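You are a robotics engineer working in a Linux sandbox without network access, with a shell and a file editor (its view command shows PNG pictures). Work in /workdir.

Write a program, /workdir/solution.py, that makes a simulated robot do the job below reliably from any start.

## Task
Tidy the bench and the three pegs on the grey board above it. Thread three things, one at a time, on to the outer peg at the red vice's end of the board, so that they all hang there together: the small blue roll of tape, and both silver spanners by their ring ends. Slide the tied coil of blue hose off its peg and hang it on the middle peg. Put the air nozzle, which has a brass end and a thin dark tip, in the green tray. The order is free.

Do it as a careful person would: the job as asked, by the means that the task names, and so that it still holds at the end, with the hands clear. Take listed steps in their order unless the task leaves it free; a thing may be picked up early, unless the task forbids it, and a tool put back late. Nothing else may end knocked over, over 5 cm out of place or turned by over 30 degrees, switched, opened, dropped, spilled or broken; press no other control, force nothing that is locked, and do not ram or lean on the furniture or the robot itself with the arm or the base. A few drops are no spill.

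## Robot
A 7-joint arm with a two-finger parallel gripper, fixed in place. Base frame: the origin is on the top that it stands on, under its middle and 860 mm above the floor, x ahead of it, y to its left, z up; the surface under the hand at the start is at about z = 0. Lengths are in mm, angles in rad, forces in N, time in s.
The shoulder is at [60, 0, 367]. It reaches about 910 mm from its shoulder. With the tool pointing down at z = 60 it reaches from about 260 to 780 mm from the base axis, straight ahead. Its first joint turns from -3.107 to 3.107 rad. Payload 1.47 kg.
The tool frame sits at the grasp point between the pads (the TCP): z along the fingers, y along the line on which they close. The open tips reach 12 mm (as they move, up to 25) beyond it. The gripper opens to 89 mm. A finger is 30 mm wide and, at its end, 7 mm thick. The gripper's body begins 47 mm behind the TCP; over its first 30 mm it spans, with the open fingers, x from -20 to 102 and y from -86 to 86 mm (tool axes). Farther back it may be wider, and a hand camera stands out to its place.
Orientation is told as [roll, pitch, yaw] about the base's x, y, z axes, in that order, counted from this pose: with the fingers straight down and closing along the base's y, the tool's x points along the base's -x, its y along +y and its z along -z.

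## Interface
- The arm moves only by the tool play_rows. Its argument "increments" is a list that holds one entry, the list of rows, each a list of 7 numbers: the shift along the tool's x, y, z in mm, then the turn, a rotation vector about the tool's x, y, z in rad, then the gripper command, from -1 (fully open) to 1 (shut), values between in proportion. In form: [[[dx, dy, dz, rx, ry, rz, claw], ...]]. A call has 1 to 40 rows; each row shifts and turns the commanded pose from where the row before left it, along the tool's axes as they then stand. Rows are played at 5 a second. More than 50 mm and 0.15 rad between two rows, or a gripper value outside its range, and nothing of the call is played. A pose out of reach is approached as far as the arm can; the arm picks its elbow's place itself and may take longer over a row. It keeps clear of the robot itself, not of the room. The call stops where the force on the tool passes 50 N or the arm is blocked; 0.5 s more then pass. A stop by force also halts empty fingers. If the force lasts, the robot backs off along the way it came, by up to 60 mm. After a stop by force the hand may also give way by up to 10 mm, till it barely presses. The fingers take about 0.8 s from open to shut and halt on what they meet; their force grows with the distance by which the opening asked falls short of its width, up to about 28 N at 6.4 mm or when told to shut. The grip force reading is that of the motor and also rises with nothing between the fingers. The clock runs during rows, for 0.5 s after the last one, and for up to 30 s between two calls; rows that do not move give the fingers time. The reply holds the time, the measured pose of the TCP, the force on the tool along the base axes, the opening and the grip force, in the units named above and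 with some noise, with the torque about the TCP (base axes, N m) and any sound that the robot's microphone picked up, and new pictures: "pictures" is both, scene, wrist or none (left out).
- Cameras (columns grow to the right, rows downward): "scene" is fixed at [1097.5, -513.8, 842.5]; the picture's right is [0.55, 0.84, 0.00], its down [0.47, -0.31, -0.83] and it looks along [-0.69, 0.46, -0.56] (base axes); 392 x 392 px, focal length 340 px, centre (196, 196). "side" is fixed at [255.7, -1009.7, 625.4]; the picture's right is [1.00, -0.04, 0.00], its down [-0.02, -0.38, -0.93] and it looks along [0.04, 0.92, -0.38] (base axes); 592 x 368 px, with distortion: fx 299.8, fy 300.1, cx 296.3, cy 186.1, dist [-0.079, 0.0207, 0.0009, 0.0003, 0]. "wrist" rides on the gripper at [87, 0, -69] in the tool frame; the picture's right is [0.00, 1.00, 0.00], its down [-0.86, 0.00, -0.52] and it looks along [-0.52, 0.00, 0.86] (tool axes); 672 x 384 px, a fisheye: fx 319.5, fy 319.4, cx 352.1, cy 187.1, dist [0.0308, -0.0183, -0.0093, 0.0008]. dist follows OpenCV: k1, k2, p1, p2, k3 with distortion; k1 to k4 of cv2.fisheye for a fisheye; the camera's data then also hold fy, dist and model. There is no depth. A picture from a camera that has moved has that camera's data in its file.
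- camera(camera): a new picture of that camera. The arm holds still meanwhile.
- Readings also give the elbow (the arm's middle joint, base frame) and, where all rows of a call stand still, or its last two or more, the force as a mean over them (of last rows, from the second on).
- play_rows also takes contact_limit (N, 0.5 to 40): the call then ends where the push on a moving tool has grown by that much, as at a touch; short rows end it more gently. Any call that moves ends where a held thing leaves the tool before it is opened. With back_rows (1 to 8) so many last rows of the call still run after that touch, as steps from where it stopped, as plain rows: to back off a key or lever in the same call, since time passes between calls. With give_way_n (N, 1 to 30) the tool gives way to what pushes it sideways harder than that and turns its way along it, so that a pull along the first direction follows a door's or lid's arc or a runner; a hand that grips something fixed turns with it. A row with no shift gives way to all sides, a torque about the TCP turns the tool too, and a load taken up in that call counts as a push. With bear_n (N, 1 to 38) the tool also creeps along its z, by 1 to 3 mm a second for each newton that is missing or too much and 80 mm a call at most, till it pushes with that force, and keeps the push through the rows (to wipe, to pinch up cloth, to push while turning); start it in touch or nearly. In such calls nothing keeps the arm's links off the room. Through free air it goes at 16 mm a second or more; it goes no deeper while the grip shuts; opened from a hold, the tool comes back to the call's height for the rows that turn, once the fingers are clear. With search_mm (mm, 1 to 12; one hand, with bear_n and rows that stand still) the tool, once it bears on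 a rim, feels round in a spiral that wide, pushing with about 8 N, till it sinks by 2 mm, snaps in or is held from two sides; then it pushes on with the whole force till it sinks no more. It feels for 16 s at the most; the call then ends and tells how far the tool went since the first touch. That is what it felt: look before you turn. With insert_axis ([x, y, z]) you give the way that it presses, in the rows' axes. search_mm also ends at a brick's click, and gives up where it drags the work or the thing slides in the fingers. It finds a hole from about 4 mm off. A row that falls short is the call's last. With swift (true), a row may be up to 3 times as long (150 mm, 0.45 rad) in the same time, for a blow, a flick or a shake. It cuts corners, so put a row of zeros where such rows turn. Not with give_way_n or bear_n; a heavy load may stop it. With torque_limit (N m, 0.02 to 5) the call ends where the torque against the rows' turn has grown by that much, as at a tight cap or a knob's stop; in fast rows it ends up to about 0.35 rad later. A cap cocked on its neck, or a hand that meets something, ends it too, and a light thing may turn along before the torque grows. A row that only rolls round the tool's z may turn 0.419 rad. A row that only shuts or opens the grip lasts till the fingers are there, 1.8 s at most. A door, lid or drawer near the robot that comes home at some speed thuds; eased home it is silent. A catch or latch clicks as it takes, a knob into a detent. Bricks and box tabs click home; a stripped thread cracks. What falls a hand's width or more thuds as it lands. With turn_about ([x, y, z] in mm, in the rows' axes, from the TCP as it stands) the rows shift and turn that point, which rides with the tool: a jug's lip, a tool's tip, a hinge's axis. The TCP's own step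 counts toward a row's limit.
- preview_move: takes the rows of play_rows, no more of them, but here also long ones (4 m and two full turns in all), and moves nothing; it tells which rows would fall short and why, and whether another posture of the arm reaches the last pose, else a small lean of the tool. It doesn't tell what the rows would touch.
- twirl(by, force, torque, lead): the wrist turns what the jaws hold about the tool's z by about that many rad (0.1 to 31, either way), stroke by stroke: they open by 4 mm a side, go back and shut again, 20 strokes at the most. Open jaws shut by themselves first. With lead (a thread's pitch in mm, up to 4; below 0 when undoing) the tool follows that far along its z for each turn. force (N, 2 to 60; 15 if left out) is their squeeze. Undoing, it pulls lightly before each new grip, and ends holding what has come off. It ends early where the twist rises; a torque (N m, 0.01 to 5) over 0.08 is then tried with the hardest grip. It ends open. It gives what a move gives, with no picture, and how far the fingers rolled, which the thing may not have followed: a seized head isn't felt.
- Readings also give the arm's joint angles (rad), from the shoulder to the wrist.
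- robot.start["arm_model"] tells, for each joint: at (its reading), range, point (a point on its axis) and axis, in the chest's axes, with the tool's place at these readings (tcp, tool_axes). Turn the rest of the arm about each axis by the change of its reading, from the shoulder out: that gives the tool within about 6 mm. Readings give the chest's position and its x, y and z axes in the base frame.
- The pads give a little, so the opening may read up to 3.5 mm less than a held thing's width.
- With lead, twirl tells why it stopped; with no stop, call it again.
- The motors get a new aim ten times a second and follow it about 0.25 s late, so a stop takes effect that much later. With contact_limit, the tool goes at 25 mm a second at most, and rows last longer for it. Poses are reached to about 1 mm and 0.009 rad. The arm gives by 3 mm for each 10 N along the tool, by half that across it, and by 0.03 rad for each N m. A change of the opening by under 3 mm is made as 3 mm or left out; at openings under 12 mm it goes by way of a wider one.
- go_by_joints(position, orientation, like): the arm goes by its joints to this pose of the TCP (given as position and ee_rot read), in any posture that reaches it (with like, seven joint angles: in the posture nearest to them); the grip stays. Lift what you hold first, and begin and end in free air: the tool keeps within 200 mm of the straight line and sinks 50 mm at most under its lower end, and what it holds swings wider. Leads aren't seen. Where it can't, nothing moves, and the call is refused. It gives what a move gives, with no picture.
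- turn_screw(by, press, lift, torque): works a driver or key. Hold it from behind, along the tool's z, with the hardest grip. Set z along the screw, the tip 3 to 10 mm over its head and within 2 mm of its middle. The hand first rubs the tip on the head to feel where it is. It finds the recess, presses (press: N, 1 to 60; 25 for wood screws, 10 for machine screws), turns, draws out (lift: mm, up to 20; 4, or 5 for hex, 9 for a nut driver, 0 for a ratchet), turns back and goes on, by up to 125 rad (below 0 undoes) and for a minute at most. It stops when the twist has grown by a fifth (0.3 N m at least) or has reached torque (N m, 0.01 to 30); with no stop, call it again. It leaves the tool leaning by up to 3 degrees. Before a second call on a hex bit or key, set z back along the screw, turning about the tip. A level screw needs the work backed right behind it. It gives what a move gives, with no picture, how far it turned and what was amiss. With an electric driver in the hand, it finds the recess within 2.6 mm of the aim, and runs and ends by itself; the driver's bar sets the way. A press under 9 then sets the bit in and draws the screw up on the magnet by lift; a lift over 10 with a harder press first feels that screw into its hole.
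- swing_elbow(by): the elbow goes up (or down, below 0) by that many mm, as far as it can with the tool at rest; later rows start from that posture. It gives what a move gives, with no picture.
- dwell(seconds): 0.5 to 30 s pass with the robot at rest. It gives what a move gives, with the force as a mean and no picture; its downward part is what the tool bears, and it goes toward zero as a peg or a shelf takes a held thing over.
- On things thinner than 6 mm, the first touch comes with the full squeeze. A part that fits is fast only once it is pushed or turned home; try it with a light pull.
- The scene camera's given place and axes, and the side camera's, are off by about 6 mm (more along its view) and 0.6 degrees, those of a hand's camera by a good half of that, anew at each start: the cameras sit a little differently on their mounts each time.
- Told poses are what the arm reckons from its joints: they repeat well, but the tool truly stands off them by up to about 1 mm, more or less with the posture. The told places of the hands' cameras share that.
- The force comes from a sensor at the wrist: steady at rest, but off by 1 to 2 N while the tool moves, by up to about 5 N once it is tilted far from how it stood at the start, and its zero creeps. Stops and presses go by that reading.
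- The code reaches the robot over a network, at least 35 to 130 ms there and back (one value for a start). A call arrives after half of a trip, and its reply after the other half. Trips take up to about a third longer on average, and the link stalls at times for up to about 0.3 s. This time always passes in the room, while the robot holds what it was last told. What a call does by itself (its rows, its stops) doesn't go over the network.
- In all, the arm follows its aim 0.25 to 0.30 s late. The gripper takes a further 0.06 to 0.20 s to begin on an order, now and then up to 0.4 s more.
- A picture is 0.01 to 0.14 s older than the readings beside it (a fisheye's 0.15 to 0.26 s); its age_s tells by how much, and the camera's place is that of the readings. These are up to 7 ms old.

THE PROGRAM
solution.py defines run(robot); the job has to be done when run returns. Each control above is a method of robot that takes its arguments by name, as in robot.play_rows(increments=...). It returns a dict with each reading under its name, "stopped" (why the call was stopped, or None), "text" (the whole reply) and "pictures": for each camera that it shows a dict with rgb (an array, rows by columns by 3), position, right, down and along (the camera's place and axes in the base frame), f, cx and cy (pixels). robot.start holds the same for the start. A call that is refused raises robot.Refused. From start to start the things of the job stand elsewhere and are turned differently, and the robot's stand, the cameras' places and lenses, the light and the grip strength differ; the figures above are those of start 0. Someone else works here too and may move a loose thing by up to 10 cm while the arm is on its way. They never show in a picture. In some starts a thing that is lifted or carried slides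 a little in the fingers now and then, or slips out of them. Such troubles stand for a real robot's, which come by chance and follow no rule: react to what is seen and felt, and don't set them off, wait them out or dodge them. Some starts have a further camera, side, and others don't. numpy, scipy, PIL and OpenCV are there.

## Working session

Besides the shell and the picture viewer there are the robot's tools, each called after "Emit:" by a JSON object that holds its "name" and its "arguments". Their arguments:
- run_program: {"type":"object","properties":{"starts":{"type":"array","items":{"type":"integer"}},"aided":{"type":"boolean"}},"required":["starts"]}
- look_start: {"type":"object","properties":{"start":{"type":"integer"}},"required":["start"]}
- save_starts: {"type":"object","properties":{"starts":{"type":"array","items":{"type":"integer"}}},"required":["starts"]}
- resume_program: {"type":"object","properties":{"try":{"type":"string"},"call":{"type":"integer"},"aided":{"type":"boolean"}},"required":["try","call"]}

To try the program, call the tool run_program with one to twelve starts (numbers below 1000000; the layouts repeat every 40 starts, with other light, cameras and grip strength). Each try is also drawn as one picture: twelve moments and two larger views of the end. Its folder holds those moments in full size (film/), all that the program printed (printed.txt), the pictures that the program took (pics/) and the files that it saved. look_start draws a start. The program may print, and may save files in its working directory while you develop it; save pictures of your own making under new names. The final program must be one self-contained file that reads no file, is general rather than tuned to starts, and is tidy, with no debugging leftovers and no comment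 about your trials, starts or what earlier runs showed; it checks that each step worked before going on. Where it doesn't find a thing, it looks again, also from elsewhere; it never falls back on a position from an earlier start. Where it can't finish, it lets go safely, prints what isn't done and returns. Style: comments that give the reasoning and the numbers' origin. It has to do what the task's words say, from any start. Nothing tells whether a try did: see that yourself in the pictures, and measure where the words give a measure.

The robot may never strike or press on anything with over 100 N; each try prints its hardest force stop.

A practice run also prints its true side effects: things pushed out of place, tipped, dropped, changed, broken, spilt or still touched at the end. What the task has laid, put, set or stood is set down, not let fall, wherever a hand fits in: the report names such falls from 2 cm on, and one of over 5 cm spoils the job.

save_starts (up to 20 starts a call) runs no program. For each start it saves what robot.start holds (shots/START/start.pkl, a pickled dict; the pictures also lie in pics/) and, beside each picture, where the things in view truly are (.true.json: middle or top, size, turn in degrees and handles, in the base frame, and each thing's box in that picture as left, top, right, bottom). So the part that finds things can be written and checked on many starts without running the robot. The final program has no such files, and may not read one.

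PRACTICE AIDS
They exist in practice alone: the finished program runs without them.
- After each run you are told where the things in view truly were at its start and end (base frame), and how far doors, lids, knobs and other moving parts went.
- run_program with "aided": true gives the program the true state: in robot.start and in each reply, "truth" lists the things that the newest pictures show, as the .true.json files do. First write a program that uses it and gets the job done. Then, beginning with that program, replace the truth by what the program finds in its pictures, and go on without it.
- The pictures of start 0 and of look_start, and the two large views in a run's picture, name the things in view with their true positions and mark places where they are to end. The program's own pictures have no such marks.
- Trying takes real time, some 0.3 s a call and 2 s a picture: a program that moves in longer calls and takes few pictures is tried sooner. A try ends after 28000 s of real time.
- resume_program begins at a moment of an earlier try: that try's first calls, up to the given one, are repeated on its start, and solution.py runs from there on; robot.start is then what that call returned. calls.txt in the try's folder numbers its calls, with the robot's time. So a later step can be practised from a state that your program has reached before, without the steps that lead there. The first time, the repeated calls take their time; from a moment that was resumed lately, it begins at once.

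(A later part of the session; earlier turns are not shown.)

```bash
cd /workdir && cat src/50_board.py; cat dev/hook.py dev/mk.sh dev/ed.py dev/rep.py dev/v.py dev/common.py; ls; ls runs 2>/dev/null | tail -30
```

```text
# ----------------------------------------------------------------- finding the coil and pegs

COIL_RADIUS = 61.0        # to the middle of its bundle of turns
COIL_SAG = 54.0           # from a peg's axis down to the centre of the coil on it
ROD_RADIUS = 3.0          # a peg is a round rod,
ROD_LENGTH = 70.0         # level for this long from the board to its bend,
TIP_LENGTH = 15.0         # with a tip
TIP_SLOPE = 37 * DEG      # that is turned up


def hose_pixels(view):
    """The hose is the bluest thing about: 0.95 to 1.4, against 0.15 for the board."""
    return (view.blue > 0.6) & (view.shows() > 0)


def miss_circle(view, rays, centre, normal, radius):
    """By how far each ray passes the circle, and at which of its 120 points."""
    across = unit(np.cross(normal, UP))
    points = circle(centre, radius, across, np.cross(normal, across), 120) - view.position
    squared = (points ** 2).sum(1) - (rays @ points.T) ** 2
    return np.sqrt(np.maximum(squared.min(1), 1e-6)), squared.argmin(1)


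def fit_coil(sightings, centre, yaw):
    """Fits an upright ring to rays of hose; gives its centre, its normal's bearing and how much of it shows."""
    def misses(x):
        return [miss_circle(view, rays, x[:3], heading(x[3]), COIL_RADIUS) for view, rays in sightings]

    fit = optimize.least_squares(lambda x: np.concatenate([m for m, _ in misses(x)]), [*centre, yaw],
                                 loss="cauchy", f_scale=8.0, x_scale=[1, 1, 1, 0.02], diff_step=1e-4, max_nfev=40)
    miss, where = (np.concatenate(part) for part in zip(*misses(fit.x)))
    shown = len(set(where[miss < 8] // 4)) / 30
    return fit.x[:3], fit.x[3], shown * np.mean(miss < 8)


def hose_rays(view, mask):
    pixels = np.argwhere(mask)[:, ::-1]
    return view.rays(pixels[::max(1, len(pixels) // 400)])


def find_coil(view):
    """The coil's centre and the level direction into the board behind it, or None."""
    hose = hose_pixels(view)
    closed = cv2.dilate(hose.astype(np.uint8), np.ones((13, 13), np.uint8))  # bridges the ties
    contours, tree = cv2.findContours(closed, cv2.RETR_CCOMP, cv2.CHAIN_APPROX_NONE)
    best = (0.8, None)
    for contour, (_, _, _, parent) in zip(contours, tree[0] if contours else []):
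        if parent < 0 or cv2.contourArea(contour) < 500:
            continue
        rim = cv2.drawContours(np.zeros_like(closed), [contour], 0, 1, 44)
        rays = hose_rays(view, hose & (rim > 0))
        middle = unit(view.rays(contour[:, 0]).mean(0))
        centre = view.position + middle * COIL_RADIUS / np.percentile(np.linalg.norm(rays - middle, axis=1), 90)
        for guess in (-0.7, 0.0, 0.7):
            at, yaw, quality = fit_coil([(view, rays)], centre, bearing(middle) + guess)
            into = heading(yaw) * np.sign(heading(yaw) @ middle)
            # Through the coil shows the bluish grey board, and it hangs well above the bench.
            behind = view.sample(view.blue, circle(at, 30, np.cross(into, UP), UP))
            if quality > best[0] and at[2] > 200 and abs(np.median(behind) - 0.13) < 0.15:
                best = (quality, (at, into))
    return best[1]


def refit_coil(views, centre, into, within=16):
    """The coil again, from the hose that shows near where it is thought to be."""
    sightings = []
    for view in views:
        rays = hose_rays(view, hose_pixels(view))
        rays = rays[miss_circle(view, rays, centre, into, COIL_RADIUS)[0] < within] if len(rays) else rays
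        if len(rays) > 40:
            sightings.append((view, rays))
    if not sightings:
        return centre, into, 0.0
    centre, yaw, quality = fit_coil(sightings, centre, bearing(into))
    return centre, heading(yaw), quality


def off_the_board(view):
    """0 on the plain board, 1 on what differs from it in brightness or, like bare steel, in hue."""
    light, _, blue = chroma(cv2.medianBlur(view.picture["rgb"], 61).astype(np.float32))
    warmer = cv2.GaussianBlur(blue - chroma(view.rgb)[2], (0, 0), 1.2)
    return np.maximum(ramp(np.abs(view.light - light), 0.04, 0.24), ramp(warmer, 0.04, 0.13))


def tip_direction(into):
    return -into * np.cos(TIP_SLOPE) + UP * np.sin(TIP_SLOPE)


def match_peg(view, odd, bend, into, within, rod=30.0):
    """Where the bend of a peg shows, by the outline of its tip and that much rod; and a score of up to 1."""
    across = np.cross(into, UP)
    at = view.project(bend)
    half = int(1.3 * (rod + 8) * view.scale(bend)) + 6

    def outline(radius, longer):
        image = np.zeros((8 * half + 4, 8 * half + 4), np.uint8)  # drawn four times as fine
        for axis, length in ((into, rod), (tip_direction(into), TIP_LENGTH + longer)):
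            rims = [circle(end, radius, across, np.cross(axis, across), 20) for end in (bend, bend + axis * length)]
            corners = (view.project(np.vstack(rims)) - at + half + 0.5) * 4 - 0.5
            cv2.fillConvexPoly(image, cv2.convexHull(np.round(corners * 16).astype(np.int32)), 255, shift=4)
        return cv2.resize(image, None, fx=0.25, fy=0.25, interpolation=cv2.INTER_AREA).astype(np.float32)

    inside = outline(ROD_RADIUS, 0)
    beside = outline(2 * ROD_RADIUS, ROD_RADIUS) - inside
    reach = int(within * view.scale(bend)) + 2
    if not (0 <= at[0] < odd.shape[1] and 0 <= at[1] < odd.shape[0]):
        return 0.0, at
    window = cv2.getRectSubPix(odd, (2 * (half + reach) + 1,) * 2, tuple(map(float, at)))
    score, place = peak(cv2.matchTemplate(window, inside / inside.sum() - beside / beside.sum(), cv2.TM_CCORR))
    return score, at + place - reach


def pegs_beside(views, coil, into):
    """Rough bends of the free pegs on either side of the coil, nearest first.

    The rods are level, so in a level plane at their height they show as bars at the same place
    from every viewpoint.
    """
    across = np.cross(into, UP)
    steps, depths, heights = np.arange(-440.0, 441, 2), np.arange(-80.0, 111, 2), np.arange(40.0, 71, 2)
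    grid = coil + heights[:, None, None, None] * UP + depths[:, None, None] * into + steps[:, None] * across
    seen = np.minimum.reduce([view.sample(off_the_board(view) * view.shows(), grid) for view in views])
    bars = ndimage.uniform_filter(seen, (1, 31, 3))
    bars -= np.maximum(np.roll(bars, 7, 2), np.roll(bars, -7, 2))
    bars[:, :, np.abs(steps) < COIL_RADIUS + 25] = 0
    along = bars.max((0, 1))
    found = []
    for k in np.flatnonzero((along > 0.45) & (along == ndimage.maximum_filter1d(along, 41))):
        i, j = np.unravel_index(np.argmax(bars[:, :, k]), bars.shape[:2])
        found.append(grid[i, j, k] - into * 42)  # the bar's middle is this far from the bend
    return sorted(found, key=lambda bend: np.linalg.norm(bend - coil))


def fit_pegs(views, bends, into, mount):
    """Fits two pegs' bends to the views, and with them the camera's mount unless that is given.

    Gives the bends, the way into the board, the mount and, for each peg, its misses in mm in the views that showed it.
    """
    odd = [off_the_board(view) for view in views]
    # The mount is said to be off by some 3.5 mm and 0.35 degrees.
    spread = np.repeat([3.5, 0.35 * DEG], 3) * (1 if mount is None else 1e-3)
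    bends, given = np.array(bends), np.zeros(6) if mount is None else mount
    mount = given
    for within, rod in ((16, 55.0), (5, 30.0), (3, 30.0)):
        sightings = []
        for (view, image), k in itertools.product(zip(views, odd), range(len(bends))):
            view.remount(mount)
            score, pixel = match_peg(view, image, bends[k], into, within, rod)
            if score > 0.45:
                sightings.append((view, k, pixel))

        def misses(x):
            for view in views:
                view.remount(given + x[:6] * spread)
            at = x[6:].reshape(-1, 3)
            return np.array([(view.project(at[k]) - pixel) / view.scale(at[k]) for view, k, pixel in sightings])

        def cost(x):  # a sighting is good to 0.4 mm; the last part only holds a peg that nothing showed
            return np.concatenate([misses(x).ravel() / 0.4, x[:6], (x[6:] - bends.ravel()) / 50])

        x = optimize.least_squares(cost, np.concatenate([(mount - given) / spread, bends.ravel()]), loss="soft_l1", f_scale=2).x
        off = [np.linalg.norm(miss) for miss in misses(x)]
        bends, mount = x[6:].reshape(-1, 3), given + x[:6] * spread
        into = unit(np.cross(UP, bends[-1] - bends[0]))  * np.sign(np.cross(UP, bends[-1] - bends[0]) @ into)
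    return bends, into, mount, [[o for o, s in zip(off, sightings) if s[1] == k] for k in range(len(bends))]



class Board:
    """The bends of the three pegs, the coil's own first, and the level direction into the board."""

    def __init__(self, bends, into):
        self.bends, self.into = np.array(bends), into
        self.across = np.cross(into, UP) * np.sign(np.cross(into, UP) @ (bends[-1] - bends[0]))

    def gaps(self, centres, near):
        """Distances to the board and its pegs; unless near, also to all that may hang on them."""
        axes = np.column_stack([self.across, self.into, UP])
        points, pegs = (centres - self.bends[0]) @ axes, (self.bends - self.bends[0]) @ axes
        # An air line comes down about 200 mm beyond the coil's peg and 30 mm before the bends.
        gaps = [np.hypot(np.maximum(points[..., 0] + 170, 0), np.maximum(-60 - points[..., 1], 0))]
        if near:
            boxes = [(peg + [-3, -15, -3], peg + [3, ROD_LENGTH, 12]) for peg in pegs]
        else:
            boxes = [([-75, -15, -175], pegs[-1] + [75, ROD_LENGTH, 20])]
        # The board ends about 210 mm below its pegs.
        boxes.append(([-2000, ROD_LENGTH - (0 if near else 15), -260], [2000, 2000, 2000]))
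        return np.minimum.reduce(gaps + [np.linalg.norm(points - np.clip(points, *box), axis=-1) for box in boxes])


# ---- DEV HOOKS
import pickle, sys, time, traceback
np.set_printoptions(suppress=True, precision=1, linewidth=200)
_views=[]; _stack=[]; _J=[None]
def _say(*a): print('%6.1f'%(_J[0].arm.reading.get('time',0) if _J[0] else 0),' '*len(_stack),*a,flush=True)
def _short(x):
    if isinstance(x,Shape): return x.name
    if isinstance(x,Way): return 'Way(%.1f cr%.1f end=%s z=%s x%.0f n=%d%s)'%(x.cost,x.crowded,x.path[-1][0],np.round(x.path[-1][1][:,2]*100),bearing(x.path[-1][1][:,0])/DEG,len(x.path),' RAKE' if getattr(x,'held',0) is None else ' unfit' if getattr(x,'fit',1)==False else '')
    if isinstance(x,tuple) and len(x)==2 and isinstance(x[1],np.ndarray) and x[1].shape==(3,3): return '%s/%.0f'%(x[0],bearing(x[1][:,0])/DEG)
    if isinstance(x,(tuple,list)): return '['+' '.join(_short(y) for y in x[:3])+']'
    if callable(x) or isinstance(x,(View,dict)) or hasattr(x,'__next__'): return ''
    if isinstance(x,float): return '%.2f'%x
    return str(x)
def _wrap(cls,name,args=True,pre=False):
    f=getattr(cls,name) if cls else globals()[name]
    def g(*a,**k):
        s=name+'('+(' '.join(_short(x) for x in a[1 if cls else 0:]) if args else '')+')'
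        if pre: _say('>',s)
        _stack.append(name); t=time.process_time()
        try: r=f(*a,**k)
        except Exception as e:
            _stack.pop(); _say('!',s,repr(e)); raise
        _stack.pop(); t=time.process_time()-t
        if not pre or r is not None: _say(s,'=',_short(r),'cpu%.0f'%t if t>3 else '')
        return r
    setattr(cls,name,g) if cls else globals().__setitem__(name,g)
_look=Eye.look
def look(self):
    v=_look(self); _views.append(dict(tag='/'.join(_stack),picture=v.picture,pose=v.pose,opening=v.opening,mount=self.mount,gains=self.gains,held=_J[0].held,truth=self.arm.reading.get('truth'),time=self.arm.reading['time'],board=_J[0].board and (_J[0].board.bends.copy(),_J[0].board.into))); return v
Eye.look=look
_play=Arm.play
def play(self,rows,**o):
    r=_play(self,rows,**o)
    if r: _say('stop:',r[:70],'F',self.force,'at',self.pose[0])
    return r
Arm.play=play
_swing=Arm.swing
def swing(self,goal):
    a=self.joints
    try: return _swing(self,goal)
    finally:
        if np.abs(self.joints-goal).max()>0.25: _say('SWING from',a.round(2).tolist(),'to',goal.round(2).tolist(),'got',self.joints.round(2).tolist(),self.pose[0])
Arm.swing=swing
_init=Job.__init__
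def init(self,robot): _J[0]=self; _init(self,robot)
Job.__init__=init
for n in 'find_board measure_peg move_coil survey take rake tidy_nozzle hang lay_aside recover thread choose_peg'.split():
    if hasattr(Job,n): _wrap(Job,n,pre=True)
for n in 'settle look_at_coil nozzle_in_tray'.split(): _wrap(Job,n)
for n in 'begin'.split(): _wrap(Job,n,False)
for n in 'fit_ring spanners_hanging tape_hanging'.split():
    if n in globals(): _wrap(None,n,False)
_fit=fit_pegs
def fit_pegs(*a):
    r=_fit(*a); _say('pegs',r[0].tolist() and np.round(r[0],1).tolist(),'%.1f'%(bearing(r[1])/DEG),'mount',r[2][:3],np.round(r[2][3:]/DEG,2).tolist(),[np.round(m,1).tolist() for m in r[3]]); return r
_cg=Job.check_grip
def check_grip(self):
    h=self.held; r=_cg(self); _say('grip',self.shape.name,r,'w',self.arm.opening,'moved',self.held[0]-h[0],turn_between(h[1],self.held[1])/DEG); return r
Job.check_grip=check_grip
_sp=Job.spot
def spot(self,v,shape,frame):
    r=_sp(self,v,shape,frame); _say('spot',shape.name,_short(frame),'->',_short(r),'%.2f'%self.seen[shape][0][0] if r else ''); return r
Job.spot=spot
_lr=Job.look_round
def look_round(self,*a):
    _lr(self,*a); _say('round',a[0],{k.name:['%.2f '%s+_short(f) for s,f in v] for k,v in self.seen.items()})
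Job.look_round=look_round
_sv=Job.survey
def survey(self,*a):
    _sv(self,*a); _say('seen',{k.name:['%.2f '%s+_short(f) for s,f in v] for k,v in self.seen.items()},'vice',self.bench.vice)
Job.survey=survey
import builtins,io
_out=io.StringIO()
def print(*a,**k): builtins.print(*a,file=_out)
_run=run
def run(robot):
    try: _run(robot)
    except Exception: print('CRASH',traceback.format_exc()[-900:])
    finally:
        pickle.dump(_views,open('views.pkl','wb')); _say('END views',len(_views),'cpu %.0f'%time.process_time())
        open('log.txt','w').write(_out.getvalue())
        L=_out.getvalue().splitlines()
        builtins.print('\n'.join(l[:170] for l in L if 'CRASH' in l or (' ! ' in l and not any(l[l.index('Fail') if 'Fail' in l else 0:]==m[m.index('Fail') if 'Fail' in m else 0:] and l[:6]==m[:6] for m in L[:L.index(l)])) or 'END' in l or 'ot done' in l)[-900:])
cd /workdir; if [ "$1" = final ]; then cat src/*.py > solution.py; else cat src/*.py dev/hook.py > solution.py; fi; python3 -m py_compile solution.py && wc -l solution.py
def sub(f,a,b,n=1):
    f='/workdir/src/'+f if '/' not in f else f
    s=open(f).read(); assert s.count(a)>=1,(f,a); open(f,'w').write(s.replace(a,b) if n==0 else s.replace(a,b,n))
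def cut(f,a,b,new):
    f='/workdir/src/'+f if '/' not in f else f
    s=open(f).read(); i=s.index(a); j=s.index(b,i+1) if b else len(s); open(f,'w').write(s[:i]+new+s[j:])
import sys,glob,re
for f in sorted(glob.glob('/workdir/runs/%s_*/log.txt'%sys.argv[1])):
    L=open(f).read().splitlines(); out=[]; last=None
    for l in L:
        if ' ! ' in l:
            k=(l[:6],l[l.index('(',l.index('!')+2):].split(') ',1)[-1])
            if l[:6]!=last: out.append(re.sub(r'\s+',' ',l)[:110])
            last=l[:6]
        elif re.search(r'RAKE\) $|unfit\) $|> lay_aside|Not done|CRASH|grip spanner False|grip tape False|-> None',l): out.append(re.sub(r'\s+',' ',l)[:100])
    print(f.split('/')[-2],L[-1].split()[0],'swings',sum('SWING' in l for l in L)); [print('    ',o) for o in out[:int(sys.argv[2]) if len(sys.argv)>2 else 12]]
exec(open('/workdir/dev/common.py').read())
class Lazy:
    def __init__(s,D): s.D=D
    def __len__(s): return len(s.D)
    def __getitem__(s,i):
        if isinstance(i,slice): return Lazy(s.D[i])
        d=s.D[i]; v=View(d['picture'],d['pose'],d['opening'],d['mount'],d['gains']); v.d=d; v.tag=d['tag']; return v
    def at(s,t): return s[min(range(len(s.D)),key=lambda i:abs(s.D[i]['time']-t))]
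def views(run):
    D=pickle.load(open(glob.glob(f'/workdir/runs/{run}/views.pkl')[0],'rb'))
    if 'gains' not in D[0]:
        g=white_balance(D[0]['picture'],D[0]['pose'],D[0]['opening'])
        for d in D: d['gains']=g
    return Lazy(D)
def label(im,t):
    im=np.ascontiguousarray(np.clip(im,0,255).astype(np.uint8)); cv2.putText(im,t,(4,16),0,0.55,(255,255,0),1); return im
if __name__=='__main__' and sys.argv[0].endswith('v.py'):
    V=views(sys.argv[1])
    if len(sys.argv)==2: print(' '.join('%d:%s@%.0f'%(i,v.tag.split('/')[-1],v.d['time']) for i,v in enumerate(V)))
    else: save('/workdir/dev/a.png',[label(V[int(i)].rgb*1.2,i+' '+V[int(i)].tag) for i in sys.argv[4:]],int(sys.argv[2]),float(sys.argv[3]))
import glob,pickle,json,sys,os,time
for f in sorted(glob.glob('/workdir/src/*.py')): exec(compile(open(f).read(),f,'exec'))
np.set_printoptions(suppress=True,precision=2,linewidth=170)
def pose_of(r): return np.array(r['position'],float),Rotation.from_euler('xyz',r['ee_rot']).as_matrix()@TOOL_AT_ZERO
def start(s): return pickle.load(open(f'/workdir/shots/{s}/start.pkl','rb'))
def truth(s):
    T={}
    for f in glob.glob(f'/workdir/shots/{s%40}/pics/*.true.json'):
        for t in json.load(open(f))['things']: T[(t['name'],tuple(t.get('centre',t.get('top'))))]=t
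    out={}
    for k,t in sorted(T.items()): out.setdefault(k[0],[]).append(t)
    return out
def dataset():
    for f in sorted(glob.glob('/workdir/runs/00[56]*/data.pkl')):
        s=int(f.split('start')[1].split('/')[0]); tr,d=pickle.load(open(f,'rb'))
        cast=colour_cast(*d[0][1:4])
        yield s,[(tag,View(p,pose,op,np.zeros(6),cast)) for tag,p,pose,op,q in d]
def save(name,ims,cols,sc=1):
    ims=[np.clip(i,0,255).astype(np.uint8) for i in ims]; ims=[i if i.ndim==3 else np.dstack([i]*3) for i in ims]
    if sc!=1: ims=[cv2.resize(i,None,fx=sc,fy=sc,interpolation=cv2.INTER_AREA if sc<1 else cv2.INTER_CUBIC) for i in ims]
    h=max(i.shape[0] for i in ims); w=max(i.shape[1] for i in ims)
    ims=[cv2.copyMakeBorder(i,0,h-i.shape[0]+2,0,w-i.shape[1]+2,0) for i in ims]
    while len(ims)%cols: ims.append(np.zeros_like(ims[0]))
    cv2.imwrite(name,np.vstack([np.hstack(ims[i:i+cols]) for i in range(0,len(ims),cols)])[:,:,::-1])
__pycache__
dev
pics
runs
shots
solution.py
src
start0
014_start68
014_start74
014_start79
015_start40
015_start41
015_start42
015_start43
015_start44
015_start45
015_start50
015_start63
015_start64
015_start66
015_start69
015_start73
019_start66
020_start66
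021_start66
022_start46
022_start48
022_start49
022_start50
022_start52
022_start54
022_start55
022_start58
022_start59
022_start61
022_start67
022_start74
```

```bash
cd /workdir && cp -r src dev/src_022 && cut -c1-220 runs/022_start59/log.txt | sed -n 1,120p; python3 dev/v.py 022_start59
```

```text
   0.0  > find_board()
  27.6   pegs [[352.9, 550.8, 462.6], [513.8, 551.8, 461.3]] 90.3 mount [ 0.  0. -0.] [0.0, 0.0, -0.0] [[0.1, 0.1], [0.2, 0.2]]
  27.6   > measure_peg(2 [ ])
  49.0    pegs [[356.5, 549.2, 458.4], [517.0, 549.6, 458.0]] 90.1 mount [-3.2  2.8 -0.4] [-0.07, -0.33, -0.18] [[0.2, 0.4, 0.4, 0.1, 0.5, 0.3], [0.1, 0.4, 0.3, 0.4, 0.2, 0.5, 0.4]]
  49.0  > move_coil()
  64.7   look_at_coil() = 0 
  69.0   begin() = Way(0.0 cr0.0 end=[412.1 464.9 378.6] z=[ -1. 100.   0.] x1 n=8) 
  96.2   stop: stopped in row 7: the force on the tool changed by as much as was aske F [-1.3 -2.   0.5] at [407.1 582.8 379. ]
 107.0   look_at_coil() = 1 
 107.0  > survey()
 158.9  seen {'spanner': ['0.90 [488.3 217.6   0. ]/-12', '0.86 [234.6  89.2   0. ]/-93'], 'tape': ['0.86 [320.2 -45.1   0. ]/0'], 'nozzle': ['0.96 [622.   86.5   0. ]/38'], 'tray': ['0.88 [702.5 -39.8   0. ]/94']} vice 
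 158.9  > tidy_nozzle()
 158.9   > take(nozzle )
 175.9    begin() = Way(0.7 cr0.0 end=[622.   86.5  26.3] z=[   0.    0. -100.] x-142 n=3) 
 176.8    spot nozzle [622.   86.5   0. ]/38 -> [627.8  81.1   0. ]/37 0.96
 181.2    begin() = Way(0.7 cr0.0 end=[627.8  81.1  26.3] z=[   0.    0. -100.] x-143 n=3) 
 182.1    spot nozzle [627.8  81.1   0. ]/37 -> [627.9  80.9   0. ]/37 0.98
 193.8    spot nozzle [627.9  80.9   0. ]/37 -> [628.9  83.7   0. ]/37 0.99
 199.7     stop: stopped in row 9: the force on the tool changed by as much as was aske F [ 0.1 -0.2  0.4] at [629.4  84.2  24.1]
 199.7    settle([[628.9  83.7  26.3]/-143] 1.85) = -0.35 
 206.8    stop: stopped in row 9: the held thing left the tool; the commanded pose is  F [ 0.1 -0.4  0.1] at [629.9  83.9  96. ]
 206.8   ! take(nozzle ) Failed('stopped in row 9: the held thing left the tool; the commanded pose is now the measured one')
 206.8  ! tidy_nozzle() Failed('stopped in row 9: the held thing left the tool; the commanded pose is now the measured one')
 206.8  > recover()
 230.9   round [629.8  83.9  95.8] {'spanner': ['0.90 [488.3 217.6   0. ]/-12', '0.86 [234.6  89.2   0. ]/-93'], 'tape': ['0.86 [320.2 -45.1   0. ]/0'], 'nozzle': ['0.95 [656.5  23.2   0. ]/22'], 'tray': ['0.90 [702.3 -4
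 230.9  > tidy_nozzle()
 230.9   > take(nozzle )
 242.3    begin() = Way(3.1 cr0.0 end=[678.1  29.5  29.3] z=[-26.  -1. -97.] x2 n=3) 
 243.2    spot nozzle [656.5  23.2   0. ]/22 -> [656.6  23.3   0. ]/22 0.95
 255.9    spot nozzle [656.6  23.3   0. ]/22 -> [654.2  20.9   0. ]/22 0.92
 261.3     stop: stopped in row 6: the force on the tool changed by as much as was aske F [ 0.5 -0.4  0.1] at [675.4  26.2  29.5]
 261.3    settle([[675.7  27.4  29.3]/2] 3.13) = 3.31 
 274.8    grip nozzle True w 18.5 moved [ 0.4 -3.7 -0.1] [0.  0.  3.1]
 284.2   begin() = Way(0.0 cr0.0 end=[714.8 -60.4  32.3] z=[-18.  19. -97.] x-47 n=3) 
 285.1   spot tray [702.3 -41.5   0. ]/94 -> None 
 290.9   round [702.3 -41.5   0. ] {'spanner': ['0.92 [487.7 220.8   0. ]/-11', '0.86 [234.6  89.2   0. ]/-93'], 'tape': ['0.86 [320.2 -45.1   0. ]/0'], 'nozzle': ['0.85 [508.3 -11.7   0. ]/-2'], 'tray': ['0.59 [489.4 -6
 300.5   begin() = Way(0.0 cr0.0 end=[509.5 -59.   32.3] z=[-21. -16. -97.] x37 n=3) 
 301.4   spot tray [489.4 -69.5   0. ]/-2 -> None 
 317.4   round [489.4 -69.5   0. ] {'spanner': ['0.92 [487.7 220.8   0. ]/-11', '0.86 [234.6  89.2   0. ]/-93'], 'tape': ['0.86 [320.2 -45.1   0. ]/0'], 'nozzle': [], 'tray': []}
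 317.4   > survey( 0)
 345.5   ! survey( 0) Failed('the held thing left the tool; the commanded pose is now the measured one')
 345.5  ! tidy_nozzle() Failed('the held thing left the tool; the commanded pose is now the measured one')
 345.5  > recover()
 366.7   round [638.3   3.9 387.1] {'spanner': ['0.94 [488.5 219.5   0. ]/-11', '0.86 [234.6  89.2   0. ]/-93'], 'tape': ['0.86 [320.2 -45.1   0. ]/0'], 'nozzle': [], 'tray': []}
 366.7  > tidy_nozzle()
 399.4   round [489.4 -69.5   0. ] {'spanner': ['0.94 [488.5 219.5   0. ]/-11', '0.86 [234.6  89.2   0. ]/-93'], 'tape': ['0.88 [315.5 -46.9   0. ]/0'], 'nozzle': [], 'tray': []}
 399.4   > survey( 0)
 571.9   seen {'spanner': ['0.94 [488.5 219.5   0. ]/-11', '0.89 [233.7  87.3   0. ]/-92'], 'tape': ['0.88 [315.5 -46.9   0. ]/0'], 'nozzle': [], 'tray': []} vice (np.float64(32000.0), array([779.9, 467.8,   3. ]))
 571.9   > survey( 0.38)
 720.7   seen {'spanner': ['0.94 [488.5 219.5   0. ]/-11', '0.89 [233.7  87.3   0. ]/-92'], 'tape': ['0.88 [315.5 -46.9   0. ]/0'], 'nozzle': [], 'tray': []} vice (np.float64(34432.0), array([792.1, 480.1,   3. ]))
 720.7  ! tidy_nozzle() Missing('no tray is to be seen on the bench')
 720.7  > hang(spanner 1)
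 720.7   > choose_peg()
 720.7   > take(spanner )
 737.0    begin() = Way(0.0 cr0.0 end=[508.1 215.5  26.2] z=[   0.    0. -100.] x-11 n=3) 
 738.7    spot spanner [488.5 219.5   0. ]/-11 -> [490.7 219.1   0. ]/-12 0.90
 751.3    spot spanner [490.7 219.1   0. ]/-12 -> [489.2 217.9   0. ]/-12 0.94
 758.1     stop: stopped in row 9: the force on the tool changed by as much as was aske F [-0.1 -0.7  0.8] at [509.5 214.2  24.3]
 758.1    settle([[508.8 213.8  26.2]/-12] 1.50) = -0.43 
 766.6    fit_ring() = [0.76 [-19.7  -2.6  26.6]/0] 
 766.6    grip spanner True w 13.2 moved [ 0.3 -2.6  0.3] [ 0. -1.  0.]
 770.4   > thread(52.50)
 787.0    begin() = Way(0.0 cr0.0 end=[519.5 580.3 403.8] z=[ -0. 100.  -2.] x90 n=6) 
 787.9    fit_ring() = [0.79 [-18.9  -2.   26.6]/0] 
 787.9    grip spanner True w 13.2 moved [ 0.8  0.6 -0. ] [0. 0. 0.]
 803.3    stop: stopped in row 6: the force on the tool changed by as much as was aske F [-0.9 -1.9  0.1] at [519.4 580.4 399.7]
 827.9   spanners_hanging() = 1 
 827.9   tape_hanging() = 0 
 827.9  > hang(spanner 2)
 827.9   > take(spanner )
 842.2    begin() = Way(1.4 cr0.0 end=[232.9  68.   29.3] z=[ -1. -26. -97.] x-92 n=5) 
 843.1    spot spanner [233.7  87.3   0. ]/-92 -> [239.7  88.4   0. ]/-92 0.82
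 851.3    begin() = Way(0.8 cr0.0 end=[239.   69.1  29.3] z=[ -1. -26. -97.] x-92 n=3) 
 852.2    spot spanner [239.7  88.4   0. ]/-92 -> [239.6  87.7   0. ]/-92 0.82
 864.5    spot spanner [239.6  87.7   0. ]/-92 -> [238.7  88.1   0. ]/-92 0.82
 871.3     stop: stopped in row 8: the force on the tool changed by as much as was aske F [-0.3 -0.5  0.6] at [237.6  68.6  27.8]
 871.3    settle([[238.   68.9  29.3]/-92] 1.48) = 0.03 
 880.0    fit_ring() = [0.99 [-27.3  -2.   23. ]/0] 
 880.0    grip spanner True w 13.2 moved [-1.2 -2.  -0.3] [0. 0. 0.]
 883.8   > thread(39.50)
 912.1    begin() = Way(0.0 cr0.0 end=[518.9 564.3 404. ] z=[-0. 97. 26.] x-90 n=6) 
 912.9    fit_ring() = [0.64 [-23.1  -2.2  25.7]/0] 
 912.9    grip spanner True w 12.8 moved [ 4.2 -0.2  2.7] [ 0. -4.  0.]
 922.5    stop: stopped in row 32: the held thing left the tool; the commanded pose is F [-1.7 -2.  -0.7] at [518.8 535.4 403.3]
 922.5   ! thread(39.50) Failed('the spanner has slipped out of the fingers')
 922.5  ! hang(spanner 2) Failed('the spanner has slipped out of the fingers')
 922.5  > recover()
 957.8   round [518.7 535.5 403.2] {'spanner': [], 'tape': ['0.88 [315.5 -46.9   0. ]/0'], 'nozzle': [], 'tray': []}
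 957.8  > hang(spanner 2)
 976.6   spanners_hanging() = 2 
 976.6   tape_hanging() = 0 
 976.6   SWING from [-0.87, -0.53, 1.8, 2.36, -2.93, 0.99, -2.76] to [-1.8, -0.41, 2.16, 1.59, 0.02, 1.47, -2.34] got [-0.87, -0.53, 1.8, 2.36, -2.93, 0.99, -2.76] [430.7 483.2 382. ]
 997.4   spanners_hanging() = 2 
 997.4   tape_hanging() = 0 
 997.4  > hang(tape 1)
 997.4   > take(tape )
1009.4    begin() = Way(0.0 cr0.0 end=[315.5 -46.9  22.2] z=[   0.    0. -100.] x20 n=3) 
1010.2    spot tape [315.5 -46.9   0. ]/0 -> [314.5 -44.6   0. ]/0 0.88
1021.5    spot tape [314.5 -44.6   0. ]/0 -> [314.2 -46.7   0. ]/0 0.92
1027.4     stop: stopped in row 7: the force on the tool changed by as much as was aske F [ 0.3 -0.8  1.3] at [314.5 -47.2  14.8]
1027.4    settle([[314.2 -46.7  22.2]/20] 7.74) = 0.32 
1036.6    grip tape True w 61.6 moved [-1.  -2.8  0. ] [0. 0. 0.]
1040.1   > thread(21.50)
1063.8    begin() = Way(0.0 cr0.0 end=[519.8 558.4 459. ] z=[ -0. 100.  -0.] x-170 n=6) 
1064.7    grip tape True w 61.6 moved [0.6 0.6 0. ] [-0. -0.  0.]
1077.5    stop: stopped in row 13: the force on the tool changed by as much as was ask F [-1.4 -1.8  0.5] at [517.7 559.  448.1]
1096.9   SWING from [-0.47, 0.6, 1.21, 1.9, 1.54, 0.73, -2.31] to [-0.88, -0.5, 1.81, 2.36, -2.93, 1.0, -2.79] got [-0.82, -0.5, 1.73, 2.32, -2.57, 0.93, -2.69] [469.4 444.3 424. ]
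1120.0   spanners_hanging() = 2 
1120.0   tape_hanging() = 1 
1120.0  > move_coil()
1148.5   look_at_coil() = 1 
1148.5  > survey()
1274.7  seen {'spanner': [], 'tape': [], 'nozzle': [], 'tray': []} vice (np.float64(34432.0), array([792.1, 480.1,   3. ]))
1274.7  > tidy_nozzle()
1314.0   round [489.4 -69.5   0. ] {'spanner': [], 'tape': [], 'nozzle': [], 'tray': []}
1314.0   > survey( 0)
1459.1    SWING from [-1.1, 0.0, -1.26, 2.07, -0.0, 0.55, 0.0] to [-1.73, 0.02, -0.58, 2.0, 0.08, 0.67, -0.13] got [-1.45, 0.03, -0.87, 2.0, 0.1, 0.68, -0.14] [-322.1 -430.9  392.2]
1463.6   seen {'spanner': [], 'tape': [], 'nozzle': [], 'tray': []} vice (np.float64(34432.0), array([792.1, 480.1,   3. ]))
1463.6   > survey( 0.38)
1626.0   seen {'spanner': [], 'tape': [], 'nozzle': [], 'tray': []} vice (np.float64(34432.0), array([792.1, 480.1,   3. ]))
0:find_board@1 1:find_board@15 2:find_board@18 3:find_board@22 4:find_board@28 5:measure_peg@34 6:measure_peg@38 7:measure_peg@42 8:measure_peg@46 9:measure_peg@49 10:look_at_coil@59 11:look_at_coil@65 12:move_coil@89 13:look_at_coil@104 14:look_at_coil@107 15:survey@117 16:survey@126 17:survey@135 18:survey@141 19:survey@150 20:survey@159 21:take@177 22:take@182 23:take@194 24:recover@231 25:take@243 26:take@256 27:take@275 28:tidy_nozzle@285 29:tidy_nozzle@291 30:tidy_nozzle@301 31:tidy_nozzle@307 32:tidy_nozzle@317 33:survey@329 34:survey@339 35:recover@351 36:recover@359 37:recover@367 38:tidy_nozzle@375 39:tidy_nozzle@392 40:tidy_nozzle@399 41:survey@411 42:survey@426 43:survey@435 44:survey@445 45:survey@454 46:survey@463 47:survey@474 48:survey@483 49:survey@510 50:survey@524 51:survey@531 52:survey@546 53:survey@555 54:survey@562 55:survey@572 56:survey@590 57:survey@597 58:survey@604 59:survey@610 60:survey@618 61:survey@626 62:survey@635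 63:survey@643 64:survey@654 65:survey@661 66:survey@679 67:survey@686 68:survey@705 69:survey@712 70:survey@721 71:take@739 72:take@751 73:take@767 74:thread@788 75:hang@828 76:take@843 77:take@852 78:take@864 79:take@880 80:thread@913 81:recover@937 82:recover@950 83:recover@958 84:hang@977 85:hang@997 86:take@1010 87:take@1022 88:take@1037 89:thread@1065 90:hang@1120 91:look_at_coil@1143 92:look_at_coil@1148 93:survey@1158 94:survey@1166 95:survey@1172 96:survey@1179 97:survey@1188 98:survey@1196 99:survey@1208 100:survey@1214 101:survey@1229 102:survey@1238 103:survey@1248 104:survey@1257 105:survey@1265 106:survey@1275 107:tidy_nozzle@1292 108:tidy_nozzle@1306 109:tidy_nozzle@1314 110:survey@1324 111:survey@1339 112:survey@1347 113:survey@1354 114:survey@1363 115:survey@1372 116:survey@1384 117:survey@1391 118:survey@1406 119:survey@1418 120:survey@1437 121:survey@1446 122:survey@1454 123:survey@1464 124:survey@1481 125:survey@1488 126:survey@1497 127:survey@1503 128:survey@1511 129:survey@1519 130:survey@1530 131:survey@1537 132:survey@1548 133:survey@1556 134:survey@1576 135:survey@1585 136:survey@1599 137:survey@1608 138:survey@1618 139:survey@1626 140:hang@1647
```

```bash
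cd /workdir && python3 dev/v.py 022_start59 2 1 24 25 26 27 28 29
```

```text
(no output)
```

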